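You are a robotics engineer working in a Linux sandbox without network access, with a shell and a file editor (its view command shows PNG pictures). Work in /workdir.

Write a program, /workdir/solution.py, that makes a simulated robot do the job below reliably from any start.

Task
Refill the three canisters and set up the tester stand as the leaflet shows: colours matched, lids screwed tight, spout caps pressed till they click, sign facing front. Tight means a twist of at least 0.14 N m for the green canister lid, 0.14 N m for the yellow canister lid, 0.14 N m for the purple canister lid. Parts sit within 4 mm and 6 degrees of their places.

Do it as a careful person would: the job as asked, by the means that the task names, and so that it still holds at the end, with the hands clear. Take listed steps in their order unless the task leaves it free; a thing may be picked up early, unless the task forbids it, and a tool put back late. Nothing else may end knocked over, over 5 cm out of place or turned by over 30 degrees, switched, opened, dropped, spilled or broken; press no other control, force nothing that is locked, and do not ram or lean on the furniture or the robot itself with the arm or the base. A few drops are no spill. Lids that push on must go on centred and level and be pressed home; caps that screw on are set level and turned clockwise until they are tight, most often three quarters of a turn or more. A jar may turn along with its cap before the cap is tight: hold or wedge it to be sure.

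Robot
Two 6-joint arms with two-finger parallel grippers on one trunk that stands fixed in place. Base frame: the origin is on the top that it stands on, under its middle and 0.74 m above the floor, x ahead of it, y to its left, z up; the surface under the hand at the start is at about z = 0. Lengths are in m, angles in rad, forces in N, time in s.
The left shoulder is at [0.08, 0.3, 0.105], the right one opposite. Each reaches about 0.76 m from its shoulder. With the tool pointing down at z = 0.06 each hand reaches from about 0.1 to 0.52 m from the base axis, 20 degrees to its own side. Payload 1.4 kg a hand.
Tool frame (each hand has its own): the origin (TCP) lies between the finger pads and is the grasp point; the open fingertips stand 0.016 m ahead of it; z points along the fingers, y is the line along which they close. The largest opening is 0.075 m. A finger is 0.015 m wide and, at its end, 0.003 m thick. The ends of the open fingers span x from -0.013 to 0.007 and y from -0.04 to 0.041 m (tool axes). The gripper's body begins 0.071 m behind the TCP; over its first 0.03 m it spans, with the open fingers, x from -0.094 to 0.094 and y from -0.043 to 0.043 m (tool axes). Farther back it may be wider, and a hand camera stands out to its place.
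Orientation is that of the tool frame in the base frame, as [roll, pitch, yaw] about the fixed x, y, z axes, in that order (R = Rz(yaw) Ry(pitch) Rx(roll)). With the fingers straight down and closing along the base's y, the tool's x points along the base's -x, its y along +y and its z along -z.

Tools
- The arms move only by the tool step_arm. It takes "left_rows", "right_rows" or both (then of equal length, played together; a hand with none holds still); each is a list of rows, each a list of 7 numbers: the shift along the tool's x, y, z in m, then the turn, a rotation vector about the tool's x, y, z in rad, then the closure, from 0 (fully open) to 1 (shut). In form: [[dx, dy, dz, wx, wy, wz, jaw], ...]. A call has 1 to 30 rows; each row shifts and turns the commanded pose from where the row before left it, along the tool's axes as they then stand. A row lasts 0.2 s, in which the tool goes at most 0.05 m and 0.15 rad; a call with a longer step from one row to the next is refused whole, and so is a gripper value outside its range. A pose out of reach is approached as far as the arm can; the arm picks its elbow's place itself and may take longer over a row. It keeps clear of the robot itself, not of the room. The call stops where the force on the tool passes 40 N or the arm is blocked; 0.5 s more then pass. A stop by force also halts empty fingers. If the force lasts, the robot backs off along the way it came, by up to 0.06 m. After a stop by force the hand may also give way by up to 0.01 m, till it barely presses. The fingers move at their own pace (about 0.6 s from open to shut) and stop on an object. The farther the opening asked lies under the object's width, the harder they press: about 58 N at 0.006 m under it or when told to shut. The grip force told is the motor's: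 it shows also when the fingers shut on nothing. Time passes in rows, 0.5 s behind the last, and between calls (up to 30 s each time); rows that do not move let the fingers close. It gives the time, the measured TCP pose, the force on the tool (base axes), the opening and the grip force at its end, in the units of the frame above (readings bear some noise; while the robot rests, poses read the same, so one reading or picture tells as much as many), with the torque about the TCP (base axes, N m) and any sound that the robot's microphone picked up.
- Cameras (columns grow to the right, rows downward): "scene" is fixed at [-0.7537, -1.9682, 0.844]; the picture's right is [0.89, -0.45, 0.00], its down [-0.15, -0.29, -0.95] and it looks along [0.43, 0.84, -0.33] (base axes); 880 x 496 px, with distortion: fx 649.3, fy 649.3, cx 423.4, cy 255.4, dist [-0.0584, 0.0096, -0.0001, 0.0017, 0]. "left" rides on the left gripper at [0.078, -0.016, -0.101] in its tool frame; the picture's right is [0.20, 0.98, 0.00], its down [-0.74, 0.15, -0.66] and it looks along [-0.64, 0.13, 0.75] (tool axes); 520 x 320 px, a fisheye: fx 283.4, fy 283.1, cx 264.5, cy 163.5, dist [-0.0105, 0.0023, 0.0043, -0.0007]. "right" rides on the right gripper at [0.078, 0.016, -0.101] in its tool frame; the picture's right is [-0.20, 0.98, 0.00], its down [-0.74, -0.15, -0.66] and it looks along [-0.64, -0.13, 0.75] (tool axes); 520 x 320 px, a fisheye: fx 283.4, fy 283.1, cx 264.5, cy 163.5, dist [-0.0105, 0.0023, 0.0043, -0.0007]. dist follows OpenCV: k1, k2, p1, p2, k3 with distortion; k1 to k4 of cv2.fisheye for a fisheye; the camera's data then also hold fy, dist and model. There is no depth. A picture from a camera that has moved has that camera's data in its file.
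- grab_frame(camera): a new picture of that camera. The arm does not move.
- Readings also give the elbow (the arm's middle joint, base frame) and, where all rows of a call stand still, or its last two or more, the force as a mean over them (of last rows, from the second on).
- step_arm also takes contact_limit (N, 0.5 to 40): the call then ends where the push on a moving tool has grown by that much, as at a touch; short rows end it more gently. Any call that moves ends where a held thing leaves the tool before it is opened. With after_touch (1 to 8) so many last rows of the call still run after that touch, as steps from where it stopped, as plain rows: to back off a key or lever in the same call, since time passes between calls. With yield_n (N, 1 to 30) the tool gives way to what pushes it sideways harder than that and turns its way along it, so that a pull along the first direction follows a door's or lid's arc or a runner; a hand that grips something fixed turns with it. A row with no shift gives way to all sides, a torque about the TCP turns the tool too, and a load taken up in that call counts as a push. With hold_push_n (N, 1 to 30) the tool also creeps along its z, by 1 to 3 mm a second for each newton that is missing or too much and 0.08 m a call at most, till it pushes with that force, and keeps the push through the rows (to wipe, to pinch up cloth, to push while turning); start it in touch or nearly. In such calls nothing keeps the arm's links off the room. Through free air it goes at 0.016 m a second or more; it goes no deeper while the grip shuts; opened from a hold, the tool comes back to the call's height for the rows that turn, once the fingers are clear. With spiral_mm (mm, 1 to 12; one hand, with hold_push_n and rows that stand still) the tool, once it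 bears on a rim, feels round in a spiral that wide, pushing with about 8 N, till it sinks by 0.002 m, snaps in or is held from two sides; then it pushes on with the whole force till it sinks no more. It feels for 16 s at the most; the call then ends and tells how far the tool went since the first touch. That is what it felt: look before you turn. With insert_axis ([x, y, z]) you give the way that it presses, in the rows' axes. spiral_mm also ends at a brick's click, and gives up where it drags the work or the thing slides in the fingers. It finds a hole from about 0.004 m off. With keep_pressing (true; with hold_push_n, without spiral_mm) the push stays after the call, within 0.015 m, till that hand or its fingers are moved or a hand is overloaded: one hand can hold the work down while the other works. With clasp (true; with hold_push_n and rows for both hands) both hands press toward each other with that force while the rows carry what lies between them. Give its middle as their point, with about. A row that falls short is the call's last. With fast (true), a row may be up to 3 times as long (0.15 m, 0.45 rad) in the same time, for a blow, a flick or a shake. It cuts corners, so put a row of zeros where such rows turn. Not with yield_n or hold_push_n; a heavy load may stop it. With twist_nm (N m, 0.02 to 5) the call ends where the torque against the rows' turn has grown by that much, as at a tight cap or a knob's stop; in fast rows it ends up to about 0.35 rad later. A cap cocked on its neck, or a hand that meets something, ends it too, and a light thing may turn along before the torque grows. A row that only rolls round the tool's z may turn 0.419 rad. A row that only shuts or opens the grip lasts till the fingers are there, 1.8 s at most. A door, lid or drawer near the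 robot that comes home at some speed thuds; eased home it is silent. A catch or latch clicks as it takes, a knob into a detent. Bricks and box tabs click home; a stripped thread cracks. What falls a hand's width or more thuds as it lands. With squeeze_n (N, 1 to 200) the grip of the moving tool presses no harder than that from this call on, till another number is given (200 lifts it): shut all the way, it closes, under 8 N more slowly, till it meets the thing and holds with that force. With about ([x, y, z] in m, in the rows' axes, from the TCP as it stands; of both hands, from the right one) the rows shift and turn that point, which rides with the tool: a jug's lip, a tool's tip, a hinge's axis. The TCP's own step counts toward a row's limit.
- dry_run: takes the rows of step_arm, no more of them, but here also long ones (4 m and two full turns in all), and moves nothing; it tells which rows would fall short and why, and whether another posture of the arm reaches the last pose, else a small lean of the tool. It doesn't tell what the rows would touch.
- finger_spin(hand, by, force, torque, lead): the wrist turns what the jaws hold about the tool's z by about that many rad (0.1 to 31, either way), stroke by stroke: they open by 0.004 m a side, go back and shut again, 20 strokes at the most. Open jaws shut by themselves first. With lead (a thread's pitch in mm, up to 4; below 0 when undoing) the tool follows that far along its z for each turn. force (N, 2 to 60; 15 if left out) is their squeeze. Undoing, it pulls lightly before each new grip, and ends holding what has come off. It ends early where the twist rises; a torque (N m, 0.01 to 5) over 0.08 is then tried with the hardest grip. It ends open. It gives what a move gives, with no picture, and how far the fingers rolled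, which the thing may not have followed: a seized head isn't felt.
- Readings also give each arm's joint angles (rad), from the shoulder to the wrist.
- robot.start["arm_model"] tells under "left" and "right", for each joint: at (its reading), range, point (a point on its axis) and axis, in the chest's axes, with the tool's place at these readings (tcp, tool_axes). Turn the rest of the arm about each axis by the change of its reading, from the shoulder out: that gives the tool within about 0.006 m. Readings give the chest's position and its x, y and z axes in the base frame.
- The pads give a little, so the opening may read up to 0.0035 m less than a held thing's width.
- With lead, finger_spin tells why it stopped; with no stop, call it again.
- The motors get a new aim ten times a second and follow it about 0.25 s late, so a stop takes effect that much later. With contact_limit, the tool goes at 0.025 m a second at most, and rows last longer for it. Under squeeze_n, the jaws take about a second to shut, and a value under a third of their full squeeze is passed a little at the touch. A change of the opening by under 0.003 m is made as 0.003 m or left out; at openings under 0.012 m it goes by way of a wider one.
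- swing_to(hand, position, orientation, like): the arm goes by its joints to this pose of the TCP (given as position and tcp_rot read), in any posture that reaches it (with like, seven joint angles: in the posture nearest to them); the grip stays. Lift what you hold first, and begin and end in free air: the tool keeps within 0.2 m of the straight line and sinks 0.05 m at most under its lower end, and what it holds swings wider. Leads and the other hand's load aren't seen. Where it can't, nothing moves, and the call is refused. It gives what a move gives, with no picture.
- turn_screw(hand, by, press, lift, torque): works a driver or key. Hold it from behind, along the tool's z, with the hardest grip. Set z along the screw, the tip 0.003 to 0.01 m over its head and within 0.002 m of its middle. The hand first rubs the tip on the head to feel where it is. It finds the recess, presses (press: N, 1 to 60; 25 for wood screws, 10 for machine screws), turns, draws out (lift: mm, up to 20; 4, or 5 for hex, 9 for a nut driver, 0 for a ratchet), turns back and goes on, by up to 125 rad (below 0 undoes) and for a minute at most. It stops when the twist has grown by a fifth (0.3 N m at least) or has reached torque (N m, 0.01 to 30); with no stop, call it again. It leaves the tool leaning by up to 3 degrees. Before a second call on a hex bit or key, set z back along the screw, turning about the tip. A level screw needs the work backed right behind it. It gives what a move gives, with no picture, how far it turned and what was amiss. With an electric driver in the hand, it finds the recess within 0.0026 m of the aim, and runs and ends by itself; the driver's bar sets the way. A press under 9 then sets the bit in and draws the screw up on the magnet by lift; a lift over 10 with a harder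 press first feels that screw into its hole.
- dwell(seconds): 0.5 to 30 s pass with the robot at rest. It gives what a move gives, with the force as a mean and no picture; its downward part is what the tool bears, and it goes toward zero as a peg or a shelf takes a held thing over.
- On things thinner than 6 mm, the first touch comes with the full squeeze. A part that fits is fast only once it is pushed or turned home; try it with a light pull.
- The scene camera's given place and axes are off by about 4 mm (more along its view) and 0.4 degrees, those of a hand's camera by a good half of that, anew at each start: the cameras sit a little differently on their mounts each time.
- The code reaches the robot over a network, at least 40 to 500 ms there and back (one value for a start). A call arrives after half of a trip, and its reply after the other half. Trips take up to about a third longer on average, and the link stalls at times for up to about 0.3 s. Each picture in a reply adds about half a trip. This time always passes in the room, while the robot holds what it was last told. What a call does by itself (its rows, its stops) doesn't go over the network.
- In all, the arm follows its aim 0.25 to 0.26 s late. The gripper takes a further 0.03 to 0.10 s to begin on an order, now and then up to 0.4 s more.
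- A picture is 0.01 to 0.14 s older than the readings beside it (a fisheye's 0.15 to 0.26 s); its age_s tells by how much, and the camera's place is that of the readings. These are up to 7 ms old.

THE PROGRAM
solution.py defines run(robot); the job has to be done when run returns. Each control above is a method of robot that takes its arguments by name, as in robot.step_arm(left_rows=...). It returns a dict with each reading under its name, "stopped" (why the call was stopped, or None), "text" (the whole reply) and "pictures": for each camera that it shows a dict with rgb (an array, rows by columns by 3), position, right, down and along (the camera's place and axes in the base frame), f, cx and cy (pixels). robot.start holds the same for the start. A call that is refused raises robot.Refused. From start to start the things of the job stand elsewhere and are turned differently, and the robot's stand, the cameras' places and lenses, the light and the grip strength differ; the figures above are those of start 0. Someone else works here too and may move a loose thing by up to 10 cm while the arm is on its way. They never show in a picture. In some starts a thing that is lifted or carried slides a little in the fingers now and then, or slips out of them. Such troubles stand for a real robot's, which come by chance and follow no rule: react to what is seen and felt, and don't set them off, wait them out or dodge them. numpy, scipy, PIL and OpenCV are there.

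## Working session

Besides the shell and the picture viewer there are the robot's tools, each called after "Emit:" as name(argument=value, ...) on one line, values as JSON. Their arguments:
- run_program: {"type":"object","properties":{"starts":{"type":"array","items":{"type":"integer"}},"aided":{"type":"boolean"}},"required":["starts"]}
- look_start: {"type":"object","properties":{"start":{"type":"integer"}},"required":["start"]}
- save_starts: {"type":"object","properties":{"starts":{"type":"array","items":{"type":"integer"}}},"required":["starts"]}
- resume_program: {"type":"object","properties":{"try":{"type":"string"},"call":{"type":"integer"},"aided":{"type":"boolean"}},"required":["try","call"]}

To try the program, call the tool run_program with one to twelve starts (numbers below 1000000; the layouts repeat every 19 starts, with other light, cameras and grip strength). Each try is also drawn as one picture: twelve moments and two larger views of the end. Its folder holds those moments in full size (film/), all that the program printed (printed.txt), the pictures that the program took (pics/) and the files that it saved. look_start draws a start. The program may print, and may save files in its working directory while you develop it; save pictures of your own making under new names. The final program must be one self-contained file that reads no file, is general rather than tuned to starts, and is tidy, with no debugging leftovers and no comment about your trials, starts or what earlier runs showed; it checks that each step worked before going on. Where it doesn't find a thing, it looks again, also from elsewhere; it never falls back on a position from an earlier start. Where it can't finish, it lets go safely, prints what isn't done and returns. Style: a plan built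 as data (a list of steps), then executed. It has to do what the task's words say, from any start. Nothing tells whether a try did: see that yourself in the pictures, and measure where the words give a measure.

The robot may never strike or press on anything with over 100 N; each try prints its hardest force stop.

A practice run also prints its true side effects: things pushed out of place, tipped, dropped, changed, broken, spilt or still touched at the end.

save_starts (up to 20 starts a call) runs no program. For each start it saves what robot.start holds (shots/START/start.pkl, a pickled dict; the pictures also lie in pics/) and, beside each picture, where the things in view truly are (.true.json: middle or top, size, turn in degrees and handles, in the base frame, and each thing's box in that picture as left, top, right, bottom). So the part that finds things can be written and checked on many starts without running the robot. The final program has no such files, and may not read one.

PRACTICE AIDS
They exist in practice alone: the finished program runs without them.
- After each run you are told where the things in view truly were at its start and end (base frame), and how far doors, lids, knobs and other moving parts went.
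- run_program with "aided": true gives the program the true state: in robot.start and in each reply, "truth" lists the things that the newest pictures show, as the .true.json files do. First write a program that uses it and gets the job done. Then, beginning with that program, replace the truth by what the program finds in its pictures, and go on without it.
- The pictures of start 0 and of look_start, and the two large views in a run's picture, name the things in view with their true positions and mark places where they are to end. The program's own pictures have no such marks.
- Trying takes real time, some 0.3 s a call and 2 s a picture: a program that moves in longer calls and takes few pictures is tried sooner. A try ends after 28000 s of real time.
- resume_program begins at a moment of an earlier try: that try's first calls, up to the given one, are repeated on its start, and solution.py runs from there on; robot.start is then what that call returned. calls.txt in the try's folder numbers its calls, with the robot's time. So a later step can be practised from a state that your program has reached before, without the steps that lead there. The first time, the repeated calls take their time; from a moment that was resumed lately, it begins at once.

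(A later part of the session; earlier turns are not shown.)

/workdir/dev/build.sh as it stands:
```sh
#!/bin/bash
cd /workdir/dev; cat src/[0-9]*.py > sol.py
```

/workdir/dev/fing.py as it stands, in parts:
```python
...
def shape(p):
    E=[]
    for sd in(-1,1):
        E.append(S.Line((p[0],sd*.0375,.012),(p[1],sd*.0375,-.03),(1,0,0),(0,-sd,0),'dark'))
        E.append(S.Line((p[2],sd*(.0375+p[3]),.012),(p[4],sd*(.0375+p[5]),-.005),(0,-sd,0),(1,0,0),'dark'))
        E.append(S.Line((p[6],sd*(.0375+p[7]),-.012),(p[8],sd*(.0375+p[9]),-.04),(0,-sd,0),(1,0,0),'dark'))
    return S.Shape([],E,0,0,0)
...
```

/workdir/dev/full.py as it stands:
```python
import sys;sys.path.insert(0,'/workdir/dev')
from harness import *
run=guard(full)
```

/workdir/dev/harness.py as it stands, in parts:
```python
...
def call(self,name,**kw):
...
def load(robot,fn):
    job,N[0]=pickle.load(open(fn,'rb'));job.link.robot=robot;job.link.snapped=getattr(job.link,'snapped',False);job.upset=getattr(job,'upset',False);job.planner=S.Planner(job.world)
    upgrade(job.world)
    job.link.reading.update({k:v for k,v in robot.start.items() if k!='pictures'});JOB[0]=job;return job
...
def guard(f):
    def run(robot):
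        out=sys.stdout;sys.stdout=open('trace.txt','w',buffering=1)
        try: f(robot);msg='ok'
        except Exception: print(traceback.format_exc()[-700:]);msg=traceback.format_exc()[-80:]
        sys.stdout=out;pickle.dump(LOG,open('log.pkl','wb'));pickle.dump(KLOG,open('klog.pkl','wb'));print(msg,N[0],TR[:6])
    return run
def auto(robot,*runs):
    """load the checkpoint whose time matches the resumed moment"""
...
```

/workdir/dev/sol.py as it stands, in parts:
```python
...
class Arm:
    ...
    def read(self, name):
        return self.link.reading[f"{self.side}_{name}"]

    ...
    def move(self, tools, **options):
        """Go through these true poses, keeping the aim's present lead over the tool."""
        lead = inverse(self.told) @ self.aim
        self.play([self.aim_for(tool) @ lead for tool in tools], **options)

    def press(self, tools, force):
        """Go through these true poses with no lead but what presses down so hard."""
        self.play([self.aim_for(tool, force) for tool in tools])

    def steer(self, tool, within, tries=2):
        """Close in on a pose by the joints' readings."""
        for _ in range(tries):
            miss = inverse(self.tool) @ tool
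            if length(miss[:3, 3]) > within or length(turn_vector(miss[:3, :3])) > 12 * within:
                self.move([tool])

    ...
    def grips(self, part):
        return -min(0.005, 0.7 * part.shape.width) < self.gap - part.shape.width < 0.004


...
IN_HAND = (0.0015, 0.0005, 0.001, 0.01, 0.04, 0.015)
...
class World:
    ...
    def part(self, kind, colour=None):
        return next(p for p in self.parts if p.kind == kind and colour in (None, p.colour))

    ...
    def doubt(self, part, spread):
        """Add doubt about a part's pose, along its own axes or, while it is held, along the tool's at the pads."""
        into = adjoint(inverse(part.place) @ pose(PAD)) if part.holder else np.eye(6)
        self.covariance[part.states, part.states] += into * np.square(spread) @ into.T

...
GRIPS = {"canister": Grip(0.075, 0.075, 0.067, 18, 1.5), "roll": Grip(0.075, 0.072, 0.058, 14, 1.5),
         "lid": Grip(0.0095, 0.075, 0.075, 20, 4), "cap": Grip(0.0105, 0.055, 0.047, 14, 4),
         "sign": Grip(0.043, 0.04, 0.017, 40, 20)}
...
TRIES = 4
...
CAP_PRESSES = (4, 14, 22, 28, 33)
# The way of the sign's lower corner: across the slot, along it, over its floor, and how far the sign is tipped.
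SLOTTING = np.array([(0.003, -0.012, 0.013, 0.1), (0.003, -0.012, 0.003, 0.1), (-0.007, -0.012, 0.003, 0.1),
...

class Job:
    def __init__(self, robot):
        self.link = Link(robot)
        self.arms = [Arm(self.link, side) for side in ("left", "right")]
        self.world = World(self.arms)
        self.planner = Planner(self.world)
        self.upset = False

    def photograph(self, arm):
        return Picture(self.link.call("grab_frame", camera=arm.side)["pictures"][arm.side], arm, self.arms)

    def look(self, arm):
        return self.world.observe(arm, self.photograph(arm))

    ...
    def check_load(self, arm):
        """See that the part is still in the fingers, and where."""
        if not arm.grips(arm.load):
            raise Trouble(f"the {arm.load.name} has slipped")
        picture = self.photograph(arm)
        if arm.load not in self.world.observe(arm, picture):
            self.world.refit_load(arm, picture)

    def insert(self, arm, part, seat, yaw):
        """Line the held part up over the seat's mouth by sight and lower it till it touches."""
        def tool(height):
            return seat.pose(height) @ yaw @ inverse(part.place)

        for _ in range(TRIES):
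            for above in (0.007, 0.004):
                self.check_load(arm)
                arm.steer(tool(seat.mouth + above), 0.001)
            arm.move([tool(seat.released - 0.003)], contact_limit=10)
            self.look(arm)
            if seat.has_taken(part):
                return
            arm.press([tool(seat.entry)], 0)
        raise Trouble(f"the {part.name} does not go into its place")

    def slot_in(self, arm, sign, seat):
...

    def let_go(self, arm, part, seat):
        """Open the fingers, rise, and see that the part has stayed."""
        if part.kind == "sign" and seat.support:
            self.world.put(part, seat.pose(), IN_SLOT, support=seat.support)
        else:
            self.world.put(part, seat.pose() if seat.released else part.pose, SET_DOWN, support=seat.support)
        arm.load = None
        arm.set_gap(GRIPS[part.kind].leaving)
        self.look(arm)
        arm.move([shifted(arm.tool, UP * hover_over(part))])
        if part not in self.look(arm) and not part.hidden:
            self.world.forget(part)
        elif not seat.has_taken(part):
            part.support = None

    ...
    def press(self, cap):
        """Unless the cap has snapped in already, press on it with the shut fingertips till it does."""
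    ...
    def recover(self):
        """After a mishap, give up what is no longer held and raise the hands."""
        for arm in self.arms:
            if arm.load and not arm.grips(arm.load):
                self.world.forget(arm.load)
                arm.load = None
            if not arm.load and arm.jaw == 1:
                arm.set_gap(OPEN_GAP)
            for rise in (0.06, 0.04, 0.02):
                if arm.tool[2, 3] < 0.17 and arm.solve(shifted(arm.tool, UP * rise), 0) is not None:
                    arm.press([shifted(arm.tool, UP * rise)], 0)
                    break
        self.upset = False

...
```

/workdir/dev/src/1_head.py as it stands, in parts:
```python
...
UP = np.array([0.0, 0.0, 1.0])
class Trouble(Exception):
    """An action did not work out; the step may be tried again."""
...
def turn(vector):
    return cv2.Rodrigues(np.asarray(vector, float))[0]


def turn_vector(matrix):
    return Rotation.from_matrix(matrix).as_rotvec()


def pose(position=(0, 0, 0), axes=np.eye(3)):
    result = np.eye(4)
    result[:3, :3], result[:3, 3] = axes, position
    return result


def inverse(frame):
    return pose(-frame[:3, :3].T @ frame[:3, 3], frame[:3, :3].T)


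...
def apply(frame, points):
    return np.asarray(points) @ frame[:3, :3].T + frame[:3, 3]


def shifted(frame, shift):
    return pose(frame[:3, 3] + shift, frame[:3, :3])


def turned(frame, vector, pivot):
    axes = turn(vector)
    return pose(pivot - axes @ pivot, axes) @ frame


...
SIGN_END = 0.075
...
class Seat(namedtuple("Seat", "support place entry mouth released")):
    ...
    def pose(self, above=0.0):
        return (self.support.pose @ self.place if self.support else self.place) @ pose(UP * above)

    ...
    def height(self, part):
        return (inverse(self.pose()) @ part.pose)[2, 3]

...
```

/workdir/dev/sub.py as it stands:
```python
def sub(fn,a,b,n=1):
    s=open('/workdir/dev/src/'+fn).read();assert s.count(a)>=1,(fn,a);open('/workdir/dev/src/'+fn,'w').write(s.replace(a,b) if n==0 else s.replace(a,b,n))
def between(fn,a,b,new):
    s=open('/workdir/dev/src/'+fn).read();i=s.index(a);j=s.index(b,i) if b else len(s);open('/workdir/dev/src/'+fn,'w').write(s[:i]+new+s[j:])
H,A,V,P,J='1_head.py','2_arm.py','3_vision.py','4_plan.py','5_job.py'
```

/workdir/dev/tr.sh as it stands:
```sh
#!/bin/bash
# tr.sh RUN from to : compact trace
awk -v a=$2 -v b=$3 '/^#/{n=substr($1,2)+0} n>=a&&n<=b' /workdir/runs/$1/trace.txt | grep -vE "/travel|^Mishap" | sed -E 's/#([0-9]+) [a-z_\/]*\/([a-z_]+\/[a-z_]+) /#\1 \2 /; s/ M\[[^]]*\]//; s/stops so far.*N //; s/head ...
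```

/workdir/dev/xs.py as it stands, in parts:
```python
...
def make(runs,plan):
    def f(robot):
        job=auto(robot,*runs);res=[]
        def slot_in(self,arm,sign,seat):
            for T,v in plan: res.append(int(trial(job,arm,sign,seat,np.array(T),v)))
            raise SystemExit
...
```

```bash
cd /workdir/dev; ./tr.sh 026_start30 88 125 220; grep -h "TROUBLE\|REFIT" ../runs/026*/trace.txt | sort | uniq -c | sort -rn | head -30
```

```text
#88 let_go/move 2 l p[342.3 31.1 132.3] F[-1. 2. -2.] g67.7/0.2 
#89 look l d0.3/0.11 [ sta gcan ycan pcan grol yrol gcap ycap pcap] seat[-0.7 0.3 1. ] tilt[0.3 0. ] true[0.337, 0.029, 0.056] tilt0
== place ['purple canister'] after call 89 t=153
#91 look l d1.4/0.32 [pcan yrol] true[0.447, 0.195, 0.05] tilt0
#92 approach/move 2 l p[453.2 193.2 84.4] F[ 0. -1. 2.] g74.9/0.1 
#93 steer/move 1 l p[452.2 194.4 80.1] F[-0. -1. 0.] g74.9/0.0 
#94 look l d0.4/0.21 [pcan yrol] true[0.447, 0.195, 0.05] tilt0
#95 grip/set_gap 1 {'squeeze_n': 18} l p[451.1 195.1 76. ] F[ 0. -1. 0.] g52.2/14.3 
#96 take/move 2 l p[450.9 195. 123.6] F[-0. -0. -2.] g52.6/0.1 
#97 look l d0.4/0.04 [gcan yrol] held[-4.8 0.  4.3] true[0.45, 0.197, 0.052] tilt5
   REFIT purple canister False
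!! TROUBLE the left arm was stopped in row 1 (left hand): the held thing left the tool; the commanded pose is now the measured one
#99 recover/set_gap 1 l p[449.5 194.5 132.8] F[-0. 0. -1.] g74.9/0.1 
#100 recover/press 2 l p[448.4 195. 194.3] F[-4. 1. -3.] g74.9/0.0 
   REFIT purple canister False
#102 look l d1.1/0.36 [ sta plid gcan ycan yrol prol gcap pcan] true[0.444, 0.193, 0.05] tilt0
#104 look l d1.4/0.33 [pcan yrol] true[0.444, 0.193, 0.05] tilt0
#105 approach/move 2 l p[450.3 190.  85.9] F[ 0. -1. 2.] g74.9/0.1 
#106 steer/move 1 l p[447.7 192.6 78.4] F[ 1. -0. 1.] g74.9/0.1 
#107 steer/move 1 l p[448.2 192.9 78.5] F[-0. 0. 1.] g74.9/0.0 
#108 look l d0.7/0.18 [gcan pcan yrol] true[0.444, 0.193, 0.05] tilt0
#109 steer/move 1 l p[447.6 192.7 78.9] F[-2. 1. -1.] g74.9/0.0 
#110 steer/move 1 l p[447.6 193.2 78.4] F[ 2. -1. 0.] g74.9/0.0 
#111 grip/set_gap 1 {'squeeze_n': 18} l p[448.2 193.4 79. ] F[ 0. 0. -0.] g51.8/17.1 
#112 take/move 2 l p[449.9 193. 134.2] F[-2. 0. -2.] g51.8/15.4 
#113 look l d0.5/0.10 [pcan yrol] held[-2.8 -0.  5.3] true[0.446, 0.193, 0.106] tilt0
#115 look l d0.7/0.27 [ sta ycan pcan grol gcap ycap pcap] seat[-2.2 4.3 39.4] tilt[ 0. -0.7] held[-2.9 0.  5.5] true[0.334, -0.063, 0.093] tilt2
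#116 steer/move 1 l p[345.6 -65.7 118.2] F[ 1. -2. 1.] g51.8/16.0 
#117 steer/move 1 l p[343.8 -62.6 111.2] F[ 2. -1. 1.] g51.8/16.7 
#118 look l d0.6/0.08 [ sta ycan pcan grol gcap ycap pcap] seat[-1.5 0.1 27.4] tilt[ 0.3 -0.5] held[-2.9 0.  5.6] true[0.335, -0.067, 0.082] tilt1
#119 steer/move 1 l p[344.4 -62.8 108.7] F[ 1. -2. 1.] g51.8/15.7 
#120 steer/move 1 l p[345.5 -62.5 108.4] F[ 2. -4. 3.] g51.8/15.8 
#121 insert/move 1 {'contact_limit': 10} l p[345.8 -63.1 86.4] F[ 2. -3. 4.] g51.8/16.0 
#122 look l d0.6/0.20 [ sta ycan pcan grol gcap ycap pcap] seat[0.9 0.1 1.8] tilt[-0.  0.1] held[-2.9 0.1 5.6] true[0.337, -0.066, 0.056] tilt1
#123 let_go/set_gap 1 l p[345.1 -61.9 84.4] F[ 3. -2. 1.] g66.6/0.0 
#124 look l d0.5/0.07 [ sta ycan pcan grol gcap ycap pcap] seat[1.1 0.8 1.4] tilt[-0.5 0.2] true[0.337, -0.066, 0.056] tilt0
#125 let_go/move 2 l p[345.9 -62.8 137. ] F[-3. 2. -2.] g66.6/0.1 
     17    REFIT sign False
      2 !! TROUBLE the yellow lid is not where it was
      2    REFIT purple canister False
      1 !! TROUBLE the right arm was stopped in row 2 (right hand): the held thing left the tool; the commanded pose is now the measured one
      1 !! TROUBLE the left arm was stopped in row 1 (left hand): the held thing left the tool; the commanded pose is now the measured one
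      1 !! TROUBLE the left arm cannot reach there
      1 !! TROUBLE the green roll is not where it was
```

```bash
cd /workdir/dev; cat > lowf.py <<'E'
import pickle,glob,sys
for f in sorted(glob.glob(f'/workdir/runs/{sys.argv[1] if len(sys.argv)>1 else ""}*/log.pkl')):
    try:L=pickle.load(open(f,'rb'))
    except Exception as e: continue
    jaw={'left':0,'right':0};sq={}
    for i,l in enumerate(L):
        n,name,kw,r=l[:4]
        for s in jaw:
            if s+'_rows' in kw: jaw[s]=kw[s+'_rows'][-1][6]
            if 'squeeze_n' in kw and s+'_rows' in kw: sq[s]=kw['squeeze_n']
            g=r.get(s+'_finger_gap');F=r.get(s+'_grip_force')
            if g is not None and jaw[s]==1 and g>0.001 and s in sq and F<0.55*min(sq[s],50):
                print(f[14:26],n,name,s,g,F,sq[s],r.get('stopped'),r['time'])
E
python lowf.py | tail -40
```

```text
Traceback (most recent call last):
  File "/workdir/dev/lowf.py", line 7, in <module>
    n,name,kw,r=l[:4]
    ^^^^^^^^^^^
ValueError: not enough values to unpack (expected 4, got 2)
```

```bash
cd /workdir/dev; sed -i 's/        n,name,kw,r=l\[:4\]/        if len(l)<4: break\n        n,name,kw,r=l[:4]/' lowf.py; python lowf.py | tail -40
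```

```text
011_start5/l 169 step_arm right 0.0261 0.0 14 stopped in row 2 (right hand): the held thing left the tool; the commanded pose is now the measured one 283.3
017_start5/l 336 step_arm left 0.0612 0.0 20 None 585.4
019_start5/l 491 step_arm left 0.0601 0.1 14 None 845.1
019_start5/l 493 step_arm left 0.0269 0.1 14 None 847.3
019_start5/l 494 step_arm left 0.0086 0.1 14 None 848.4
019_start5/l 506 step_arm left 0.0542 0.0 14 None 864.2
019_start5/l 508 step_arm left 0.0179 0.1 14 None 866.6
019_start5/l 520 step_arm left 0.0569 0.0 14 None 882.2
019_start5/l 522 step_arm left 0.0242 0.0 14 None 884.4
021_start5/l 428 step_arm left 0.0203 0.0 14 None 753.2
021_start5/l 497 step_arm right 0.0289 0.0 14 None 853.7
025_start3/l 460 step_arm left 0.0084 0.0 20 None 780.8
025_start3/l 490 step_arm right 0.029 0.1 14 None 823.8
025_start6/l 483 step_arm left 0.0323 0.0 14 None 735.3
025_start6/l 485 step_arm left 0.0067 0.0 14 None 736.9
025_start7/l 473 step_arm left 0.0215 0.0 14 None 674.3
026_start19/ 452 step_arm left 0.0019 0.0 20 None 613.6
026_start21/ 509 step_arm right 0.0382 0.1 14 None 749.8
026_start21/ 511 step_arm right 0.0173 0.0 14 None 751.2
026_start26/ 446 step_arm left 0.0323 0.1 14 None 625.5
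026_start26/ 448 step_arm left 0.0143 0.1 14 None 626.8
026_start26/ 479 step_arm left 0.0095 0.1 14 None 657.6
026_start26/ 513 step_arm left 0.0248 0.2 14 None 691.7
026_start26/ 515 step_arm left 0.0068 0.0 14 None 692.9
026_start30/ 96 step_arm left 0.0526 0.1 18 None 163.0
026_start30/ 176 step_arm right 0.0338 0.1 14 stopped in row 2 (right hand): the held thing left the tool; the commanded pose is now the measured one 269.1
026_start30/ 487 step_arm left 0.0241 0.1 20 None 725.1
026_start30/ 516 step_arm right 0.032 0.1 14 None 761.3
026_start30/ 548 step_arm right 0.0317 0.0 14 None 797.4
```

```bash
cd /workdir/dev; cat > e1.py <<'E'
from sub import *
between(J,"# The way of the sign's lower corner","\n\nclass Job",'''# The way of the sign's leading corner: across the slot, along it, over its floor, and how far the sign is tipped and rolled.
OVER_RAIL = (0.0025, -0.006, 0.014, 0.2, 0.1)
DRAG = [(0.0025, -0.006, 0.006, 0.2, 0.1), (-0.016, -0.05, 0.004, 0.2, 0.1), (0, -0.035, 0.003, 0.2, 0)]
RUN_HOME = [DRAG[-1], (0, 0.018, 0.002, 0.2, 0), (0, 0.012, 0, 0.09, 0)]
LOWER = [RUN_HOME[-1], (0, 0.002, 0, 0, 0)]
LIGHT, FIRM = 2.5, 7
SKEW, UPRIGHT = 0.06, 0.05
''')
between(J,"    def slot_in(","    def let_go(",'''    def square_up(self, arm, sign, seat):
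        """Press the sign askew on the rail's top, which tells how it sits in the fingers."""
        def tool(above):
            return seat.pose(seat.mouth + above) @ pose(axes=turn(UP * SKEW)) @ inverse(sign.place)

        arm.press([tool(0.02)], 0)
        self.check_load(arm)
        arm.steer(tool(0.012), 0.0015)
        arm.move([tool(-0.005)])
        for force in (FIRM, LIGHT):
            arm.press([tool(0)], force)
        rest = inverse(seat.pose()) @ sign.pose
        rest = turned(rest, turn_vector(rest[:3, :3]) * [-1, 0, 0], apply(rest, UP * GRIPS["sign"].height))
        rest[2, 3] = seat.mouth
        sign.place = inverse(arm.tool) @ seat.pose() @ rest
        arm.press([tool(0.01)], 0)

    def slot_in(self, arm, sign, seat):
        """Drag one corner of the sign till it drops into the slot, run it to the slot's end and lower the other."""
        end = np.sign(arm.tool[1, 0])
        corner = np.array([0, end * SIGN_END, 0])

        def tool(across, along, height, tip, roll):
            tipped = turned(np.eye(4), [-end * tip, -roll, 0], corner)
            return seat.pose() @ pose([across, end * along, height]) @ tipped @ inverse(sign.place)

        def follow(way, force):
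            arm.press([tool(*row) for leg in zip(way, way[1:]) for row in np.linspace(*leg, 5)], force)

        def is_in(point):
            x, _, z = apply(inverse(seat.pose()) @ sign.pose, point)
            return abs(x) < 0.0045 and z < 0.007

        for _ in range(TRIES):
            self.square_up(arm, sign, seat)
            arm.press([shifted(tool(*OVER_RAIL), UP * 0.012)], 0)
            for above in (0.005, 0):
                self.look(arm)
                arm.steer(shifted(tool(*OVER_RAIL), UP * above), 0.0012)
            arm.move([shifted(tool(*DRAG[0]), -UP * 0.003)])
            follow(DRAG, LIGHT)
            if is_in(corner):
                follow(RUN_HOME, LIGHT)
                follow(LOWER, FIRM)
                arm.press([tool(0, 0, 0, 0, 0)], LIGHT)
                self.look(arm)
                if is_in(corner) and is_in(-corner) and seat.height(sign) < 0.005:
                    return
            arm.press([shifted(arm.tool, UP * 0.02)], 0)
        raise Trouble("the sign does not go into its slot")

''')
sub(J,'''            arm.press([tool(seat.entry)], 0)
''','''            arm.press([tool(seat.entry)], 0)
            self.world.doubt(part, IN_HAND)
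''')
sub(J,'''        """After a mishap, give up what is no longer held and raise the hands."""
''','''        """After a mishap, give up what is no longer held and raise the hands."""
        self.link.call("dwell", seconds=0.5)
''')
sub(A,'''        return -min(0.005, 0.7 * part.shape.width) < self.gap - part.shape.width < 0.004
''','''        width = part.shape.width
        return -min(0.005, 0.7 * width) < self.gap - width < 0.004 and self.read("grip_force") > 2
''')
E
python e1.py && ./build.sh; cat > ../solution.py <<'E'
import sys;sys.path.insert(0,'/workdir/dev')
from harness import *
def f(robot):
    job=auto(robot,'026_start*');rest(job,'place','sign','red')
run=guard(f)
E
grep -n "grip_force\|grip force" ../runs/026_start19/calls.txt | head -2; python - <<'E'
import pickle
L=pickle.load(open('/workdir/runs/026_start19/log.pkl','rb'))
print([ (l[1],list(l[3].keys())) for l in L if l[1]=='grab_frame'][0])
import glob
for f in sorted(glob.glob('/workdir/runs/026*/log.pkl')):
    L=pickle.load(open(f,'rb'))
    print([(l[2]['squeeze_n'],max(l[3]['left_grip_force'],l[3]['right_grip_force'])) for l in L if 'squeeze_n' in l[2] and l[2]['squeeze_n']<50])
E
```

```text
('grab_frame', ['stopped', 'text', 'taken', 'truth'])
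[(18, 14.3), (18, 14.6), (18, 15.5), (14, 15.5), (14, 16.1), (14, 9.0), (20, 16.3), (20, 16.7), (20, 16.6), (20, 16.1), (14, 9.4), (14, 44.7), (14, 44.4), (40, 58.5), (40, 44.5)]
[(18, 14.4), (18, 14.4), (18, 14.4), (14, 14.4), (14, 13.9), (14, 13.9), (20, 19.6), (20, 18.8), (20, 19.9), (20, 18.4), (14, 13.6), (14, 14.1), (14, 13.8), (40, 50.3)]
[(18, 14.2), (18, 12.0), (18, 13.3), (14, 16.6), (14, 8.5), (14, 15.6), (20, 17.0), (20, 16.8), (20, 15.9), (20, 15.1), (14, 8.4), (14, 17.3), (14, 16.2), (40, 36.9), (40, 35.9)]
[(18, 15.6), (18, 17.1), (18, 15.9), (14, 16.6), (14, 17.0), (14, 15.8), (20, 17.0), (20, 16.6), (20, 17.3), (14, 14.4), (14, 9.0), (14, 15.8), (40, 38.8)]
[(18, 14.2), (18, 15.8), (18, 14.4), (14, 15.8), (14, 16.6), (14, 16.3), (20, 16.5), (20, 16.6), (20, 16.1), (20, 15.5), (14, 11.8), (14, 12.4), (14, 15.9), (40, 55.5)]
[(18, 16.5), (18, 14.6), (18, 14.3), (18, 17.1), (14, 16.5), (14, 15.7), (14, 16.6), (14, 10.4), (20, 16.1), (20, 16.9), (20, 17.5), (20, 15.8), (14, 16.4), (14, 17.4), (14, 11.4), (40, 35.6)]
```

Emit:
resume_program(try="026_start21", call=518, aided=true)

```text
start 21: the program ran to its end; ended at 828 s after 50 calls; force stops 0; side effects: none; picture: runs/036_start21/film.png
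truly, at the start (base frame, m): green wipes canister middle [0.405, 0.139, 0.05], turned -92.0 degrees; green banded wipes roll middle [0.181, -0.502, 0.051], turned -131.0 degrees; yellow wipes canister middle [0.497, 0.226, 0.05], turned -33.0 degrees; yellow banded wipes roll middle [0.252, -0.671, 0.051], turned 139.0 degrees; purple wipes canister middle [0.395, 0.044, 0.05], turned -1.0 degrees; purple banded wipes roll middle [0.172, -0.31, 0.051], turned 149.0 degrees; tester sign middle [0.172, -0.197, 0.028], turned -117.0 degrees; green canister lid middle [0.245, 0.254, 0.012], turned -91.0 degrees; green spout cap middle [0.334, -0.385, 0.007], turned -86.0 degrees; yellow canister lid middle [0.145, 0.015, 0.012], turned -110.0 degrees; yellow spout cap middle [0.321, -0.471, 0.007], turned -27.0 degrees; purple canister lid middle [0.3, 0.144, 0.012], turned -124.0 degrees; purple spout cap middle [0.322, -0.584, 0.007], turned -76.0 degrees; tester stand leaflet middle [0.573, -0.142, 0.133], turned -96.0 degrees; slotted block middle [0.172, -0.197, 0.008], turned -117.0 degrees
truly, at the end (base frame, m): green wipes canister middle [0.336, -0.076, 0.056], turned 19.0 degrees; yellow wipes canister middle [0.335, -0.17, 0.056], turned 60.0 degrees; purple wipes canister middle [0.335, -0.265, 0.056], turned 108.0 degrees; tester sign middle [0.27, -0.171, 0.029], turned -90.0 degrees; green canister lid middle [0.336, -0.076, 0.104], turned 62.0 degrees; green spout cap middle [0.336, -0.076, 0.117], turned -132.0 degrees; yellow canister lid middle [0.335, -0.17, 0.104], turned -63.0 degrees; yellow spout cap middle [0.335, -0.17, 0.117], turned 32.0 degrees; purple canister lid middle [0.335, -0.265, 0.104], turned -153.0 degrees; purple spout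 cap middle [0.335, -0.265, 0.117], turned 13.0 degrees; slotted block middle [0.172, -0.197, 0.008], turned -117.0 degrees; tester stand leaflet middle [0.573, -0.142, 0.133], turned -96.0 degrees
ok 568 []
```

```bash
cd /workdir; cp dev/sol.py solution.py; grep -v "^#.*look" runs/036_start21/trace.txt | tail -22 | cut -c1-150
```

```text
#540 put_down/slot_in/press 2 l p[ 259.5 -164.1  88.8] F[ 3. -3. -0.] M[0.08, 0.03, 0.0] g1.9/49.1 
#542 own/slot_in/steer/move 1 l p[ 260.2 -162.5  86.3] F[ 3. -3. 1.] M[0.06, 0.03, 0.03] g1.9/50.3 
#543 own/slot_in/steer/move 1 l p[ 260.9 -162.2  86.3] F[ 0. -1. -1.] M[0.03, 0.0, 0.04] g1.9/50.4 
#545 own/slot_in/steer/move 1 l p[ 260.9 -163.5  86. ] F[ 1. -4. 1.] M[0.05, 0.02, 0.03] g1.9/50.0 
#546 own/slot_in/steer/move 1 l p[ 260.7 -163.  84.6] F[ 1. -2. 0.] M[0.04, 0.03, 0.03] g1.9/50.4 
#547 /put_down/slot_in/move 1 l p[ 258.8 -163.5  78.8] F[ 0. -0. 2.] M[0.18, 0.04, 0.02] g1.9/50.2 
#548 n/slot_in/follow/press 10 l p[ 262.2 -180.7  63.7] F[-3. 4. 0.] M[0.11, -0.06, -0.02] g1.9/50.2 
#549 n/slot_in/follow/press 10 l p[ 264.1 -160.6  65.2] F[-2. 1. -1.] M[-0.13, -0.01, -0.01] g1.9/50.0 
#550 n/slot_in/follow/press 5 l p[ 262.4 -167.6  55. ] F[-3. 5. 5.] M[-0.45, -0.02, 0.03] g1.9/50.1 
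#551 put_down/slot_in/press 1 l p[ 262.1 -168.6  56.9] F[-3. 6. 0.] M[-0.21, -0.02, -0.02] g1.9/50.0 
#553 ut_down/let_go/set_gap 1 l p[ 263.6 -162.4  46.6] F[-2. 3. -1.] M[-0.08, 0.02, 0.0] g17.0/0.0 
#555 e/put_down/let_go/move 1 l p[ 261.9 -160.2  74.9] F[ 0. -1. -0.] M[-0.03, 0.01, -0.04] g17.0/0.1 
== straighten ['sign'] after call 556 t=804
#557 pproach/go/park/travel 24 l p[313.9 322.1 410.6] F[ 0. -0. 2.] M[0.05, -0.04, -0.02] g17.0/0.0 
#558 ten/approach/go/travel 18 r p[ 266.2 -172.7  97.6] F[-0. -1. 1.] M[-0.01, 0.06, -0.03] g17.0/0.1 
#560 raighten/approach/move 2 r p[ 264.7 -172.1  61.6] F[ 0. -0. 1.] M[-0.03, 0.05, -0.02] g17.0/0.1 
#561 en/approach/steer/move 1 r p[ 262.9 -172.4  56.3] F[2. 0. 2.] M[0.0, 0.04, 0.0] g17.0/0.0 
#563 traighten/grip/set_gap 1 {'squeeze_n': 40} r p[ 263.8 -173.3  54.7] F[-0. -0. 2.] M[0.05, -0.01, -0.03] g1.9/50.0 
#564 aighten/let_go/set_gap 1 r p[ 263.8 -173.3  54.7] F[-0. 1. 1.] M[0.03, 0.04, -0.04] g17.0/0.0 
#566 straighten/let_go/move 1 r p[ 260.9 -174.1  83. ] F[ 0. -1. -2.] M[0.04, -0.04, 0.04] g17.0/0.0 
== stand_back [] after call 567 t=822
#568 stand_back/park/travel 20 r p[ 311.9 -324.3 389.5] F[ 0. -1. 1.] M[-0.03, 0.08, 0.08] g17.0/0.0 
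```

Emit:
run_program(starts=[39,47])

```text
start 39: the program ran to its end; ended at 726 s after 584 calls; force stops 0; side effects: none; picture: runs/037_start39/film.png
truly, at the start (base frame, m): green wipes canister middle [0.412, 0.124, 0.05], turned -91.0 degrees; green banded wipes roll middle [0.178, -0.292, 0.051], turned -179.0 degrees; yellow wipes canister middle [0.524, 0.185, 0.05], turned -21.0 degrees; yellow banded wipes roll middle [0.125, -0.513, 0.051], turned 76.0 degrees; purple wipes canister middle [0.451, -0.006, 0.05], turned -18.0 degrees; purple banded wipes roll middle [0.454, -0.195, 0.051], turned 5.0 degrees; tester sign middle [0.194, -0.14, 0.028], turned -61.0 degrees; green canister lid middle [0.289, 0.242, 0.012], turned -122.0 degrees; green spout cap middle [0.298, -0.401, 0.007], turned -70.0 degrees; yellow canister lid middle [0.207, -0.004, 0.012], turned -119.0 degrees; yellow spout cap middle [0.184, -0.44, 0.007], turned -109.0 degrees; purple canister lid middle [0.29, 0.15, 0.012], turned -88.0 degrees; purple spout cap middle [0.38, -0.505, 0.007], turned -7.0 degrees; slotted block middle [0.194, -0.14, 0.008], turned -61.0 degrees; tester stand leaflet middle [0.625, -0.104, 0.133], turned -91.0 degrees
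truly, at the end (base frame, m): green wipes canister middle [0.336, -0.075, 0.056], turned 19.0 degrees; yellow wipes canister middle [0.337, -0.171, 0.056], turned 86.0 degrees; purple wipes canister middle [0.336, -0.265, 0.056], turned 104.0 degrees; tester sign middle [0.27, -0.17, 0.029], turned -90.0 degrees; green canister lid middle [0.336, -0.075, 0.104], turned 179.0 degrees; green spout cap middle [0.336, -0.075, 0.117], turned -11.0 degrees; yellow canister lid middle [0.337, -0.171, 0.104], turned 3.0 degrees; yellow spout cap middle [0.337, -0.171, 0.117], turned 71.0 degrees; purple canister lid middle [0.336, -0.265, 0.104], turned -37.0 degrees; purple spout cap middle [0.336, -0.265, 0.117], turned -23.0 degrees
Mishap: the left arm cannot reach there
Mishap: the purple lid is not where it was
Mishap: the purple lid is not where it was

start 47: the program ran to its end; ended at 812 s after 578 calls; force stops 0; side effects: none; picture: runs/037_start47/film.png
truly, at the start (base frame, m): green wipes canister middle [0.383, 0.354, 0.05], turned -72.0 degrees; green banded wipes roll middle [0.422, -0.21, 0.051], turned 92.0 degrees; yellow wipes canister middle [0.409, 0.438, 0.05], turned -94.0 degrees; yellow banded wipes roll middle [0.435, -0.122, 0.051], turned 45.0 degrees; purple wipes canister middle [0.432, 0.267, 0.05], turned 106.0 degrees; purple banded wipes roll middle [0.2, -0.113, 0.051], turned -146.0 degrees; tester sign middle [0.172, 0.062, 0.028], turned -101.0 degrees; green canister lid middle [0.314, 0.466, 0.012], turned 31.0 degrees; green spout cap middle [0.352, -0.17, 0.007], turned -63.0 degrees; yellow canister lid middle [0.287, 0.241, 0.012], turned -103.0 degrees; yellow spout cap middle [0.236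, -0.189, 0.007], turned 13.0 degrees; purple canister lid middle [0.161, 0.266, 0.012], turned -77.0 degrees; purple spout cap middle [0.2, -0.385, 0.007], turned -174.0 degrees; black end cap middle [0.315, -0.525, 0.009], turned -98.0 degrees; tester stand leaflet middle [0.6, 0.047, 0.133], turned -90.0 degrees; slotted block middle [0.172, 0.062, 0.008], turned -101.0 degrees
truly, at the end (base frame, m): green wipes canister middle [0.336, 0.126, 0.056], turned 35.0 degrees; yellow wipes canister middle [0.336, 0.031, 0.056], turned 118.0 degrees; purple wipes canister middle [0.335, -0.065, 0.056], turned -155.0 degrees; purple banded wipes roll middle [0.337, -0.065, 0.061], turned -20.0 degrees; tester sign middle [0.27, 0.03, 0.029], turned -90.0 degrees; green canister lid middle [0.336, 0.126, 0.104], turned 154.0 degrees; green spout cap middle [0.336, 0.126, 0.117], turned 144.0 degrees; yellow canister lid middle [0.336, 0.031, 0.104], turned 32.0 degrees; yellow spout cap middle [0.336, 0.031, 0.117], turned 58.0 degrees; purple canister lid middle [0.335, -0.065, 0.104], turned 3.0 degrees; purple spout cap middle [0.335, -0.065, 0.117], turned 36.0 degrees; black end cap middle [0.315, -0.525, 0.009], turned -98.0 degrees
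```

View /workdir/runs/037_start47/film.png

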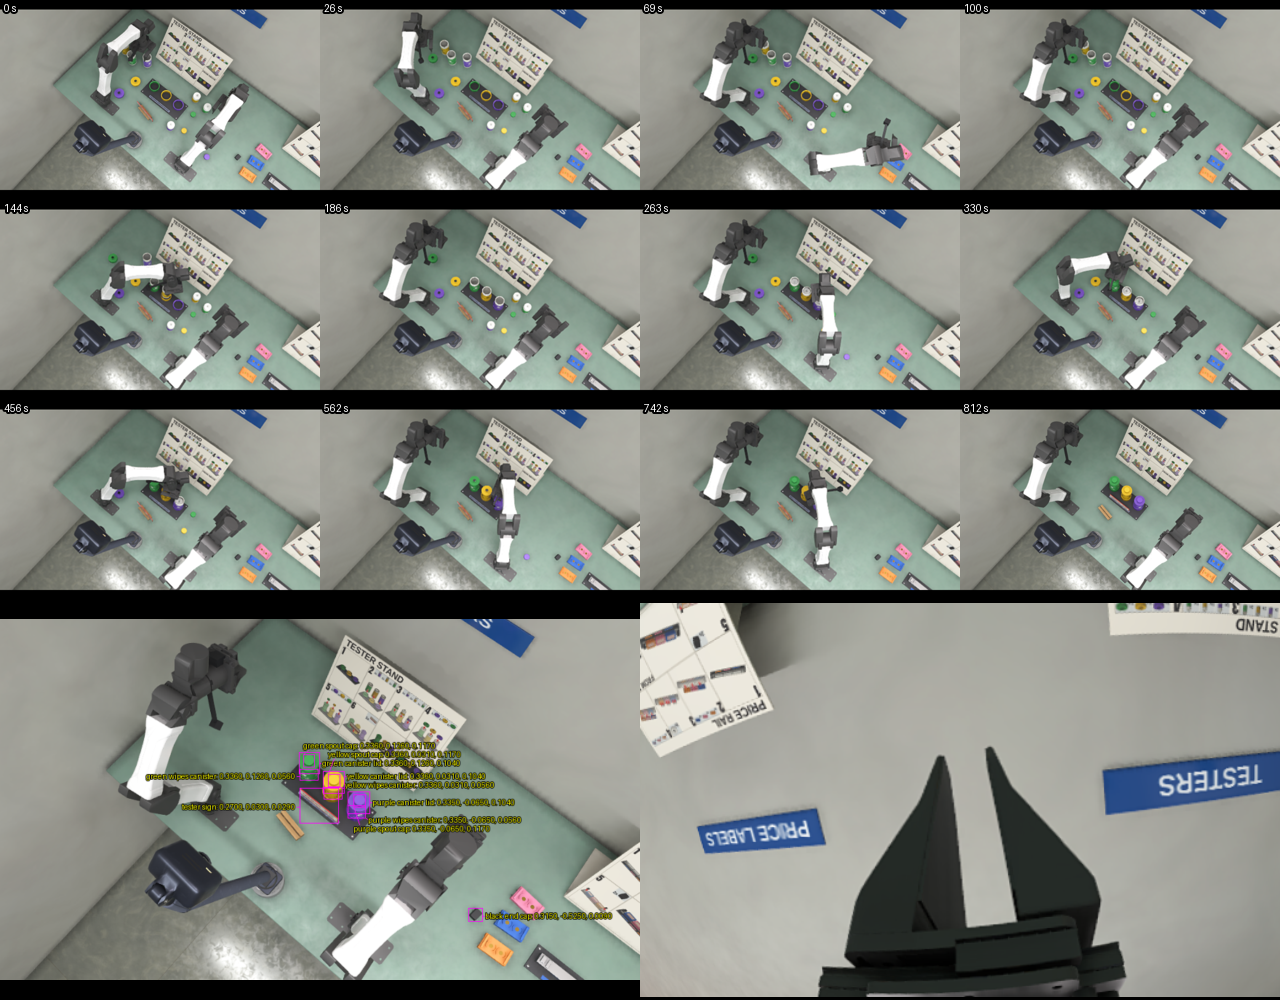

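```bash
cd /workdir; ls runs/037_start47; cat runs/037_start47/printed.txt | head; tail -5 runs/037_start47/calls.txt
```

```text
calls.txt
film
film.png
pics
printed.txt
solution.py
574 805.0 s step_arm
575 805.2 s grab_frame
576 806.3 s step_arm
577 806.5 s grab_frame
578 812.3 s step_arm
```

```bash
cd /workdir; cp dev/full.py solution.py; for r in runs/026_start{19,21,30}; do echo $r; grep -E "screw/press|screw/grip|^== screw" $r/trace.txt | sed -E 's/.*M\[[^,]*, [^,]*, ([^]]*)\].*/\1/; s/^== screw.*/|/' | tr '\n' ' ' | sed 's/|/\n/g'; echo; done
```

```text
runs/026_start19

 0.01 -0.01 0.05 0.0 0.04 0.06 0.08 0.09 0.08 0.08 0.05 -0.03 0.0 0.02 0.07 0.06 0.06 0.07 0.1 0.11 0.11 0.01 -0.03 0.01 0.02 0.21 0.28 0.32 0.37 0.31 0.31 0.29 0.05 -0.05 
 0.04 -0.01 -0.01 0.05 0.05 0.06 0.12 0.07 0.09 0.06 0.07 0.06 -0.05 -0.04 -0.01 -0.05 0.03 0.06 0.08 0.03 0.09 0.03 0.11 0.14 0.01 -0.03 -0.02 -0.03 -0.03 0.28 0.37 0.3 0.33 0.35 0.25 0.36 0.44 0.05 -0.1 -0.07 
 -0.03 0.02 0.02 0.05 0.04 0.02 0.07 0.07 0.04 0.05 0.06 0.06 -0.04 -0.05 -0.03 -0.04 0.02 0.08 0.1 0.02 0.04 0.07 0.08 0.19 0.07 -0.06 -0.03 0.01 0.01 0.3 0.27 0.3 0.3 0.25 0.36 0.23 0.32 0.06 -0.03 -0.02 
runs/026_start21

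 0.01 0.03 -0.04 0.09 0.06 0.06 0.08 0.04 0.09 0.1 0.08 -0.02 -0.03 -0.03 0.01 0.03 0.07 0.05 0.04 0.06 0.09 0.07 0.06 0.21 0.03 -0.03 0.0 -0.04 0.05 0.27 0.3 0.29 0.25 0.26 0.38 0.29 0.38 0.1 -0.03 -0.03 
 0.07 -0.03 -0.04 0.07 0.07 0.03 0.06 0.04 0.05 0.06 0.09 0.06 -0.01 -0.03 -0.02 0.02 0.07 0.05 0.09 0.05 0.09 0.07 0.02 0.29 0.03 -0.02 -0.06 -0.01 0.01 0.29 0.28 0.29 0.25 0.31 0.29 0.28 0.32 0.06 0.01 -0.06 
 0.03 -0.05 0.03 0.03 0.09 0.07 0.06 0.08 0.0 0.09 0.05 0.01 -0.03 -0.03 -0.05 0.01 0.05 0.05 0.05 0.09 0.0 0.08 0.08 0.25 0.05 -0.07 -0.05 0.01 0.07 0.3 0.36 0.33 0.24 0.32 0.28 0.27 0.33 0.06 -0.02 -0.08 
runs/026_start30

 -0.03 -0.05 0.04 0.1 0.1 0.07 0.04 0.08 0.07 0.08 0.01 -0.04 -0.04 0.07 0.11 0.12 0.09 0.07 0.07 0.06 0.07 0.08 -0.02 -0.02 0.03 0.28 0.45 0.36 0.31 0.35 0.3 0.27 0.08 -0.04 
 -0.02 -0.02 -0.01 0.11 0.07 0.06 0.11 0.07 0.09 0.08 -0.04 -0.05 0.09 0.1 0.08 0.05 0.09 0.05 0.07 0.0 -0.08 -0.01 0.05 0.1 0.11 0.08 0.07 0.3 0.33 0.05 -0.08 -0.03 0.07 0.39 0.39 0.34 0.35 0.33 0.31 0.05 -0.03 
 -0.07 -0.01 0.06 0.07 0.08 0.06 0.05 0.09 0.07 0.05 0.04 -0.02 -0.01 0.01 0.09 0.13 0.11 0.09 0.04 0.1 0.06 0.02 -0.03 -0.01 0.06 0.24 0.37 0.39 0.4 0.38 0.42 0.3 0.03 -0.04 
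```

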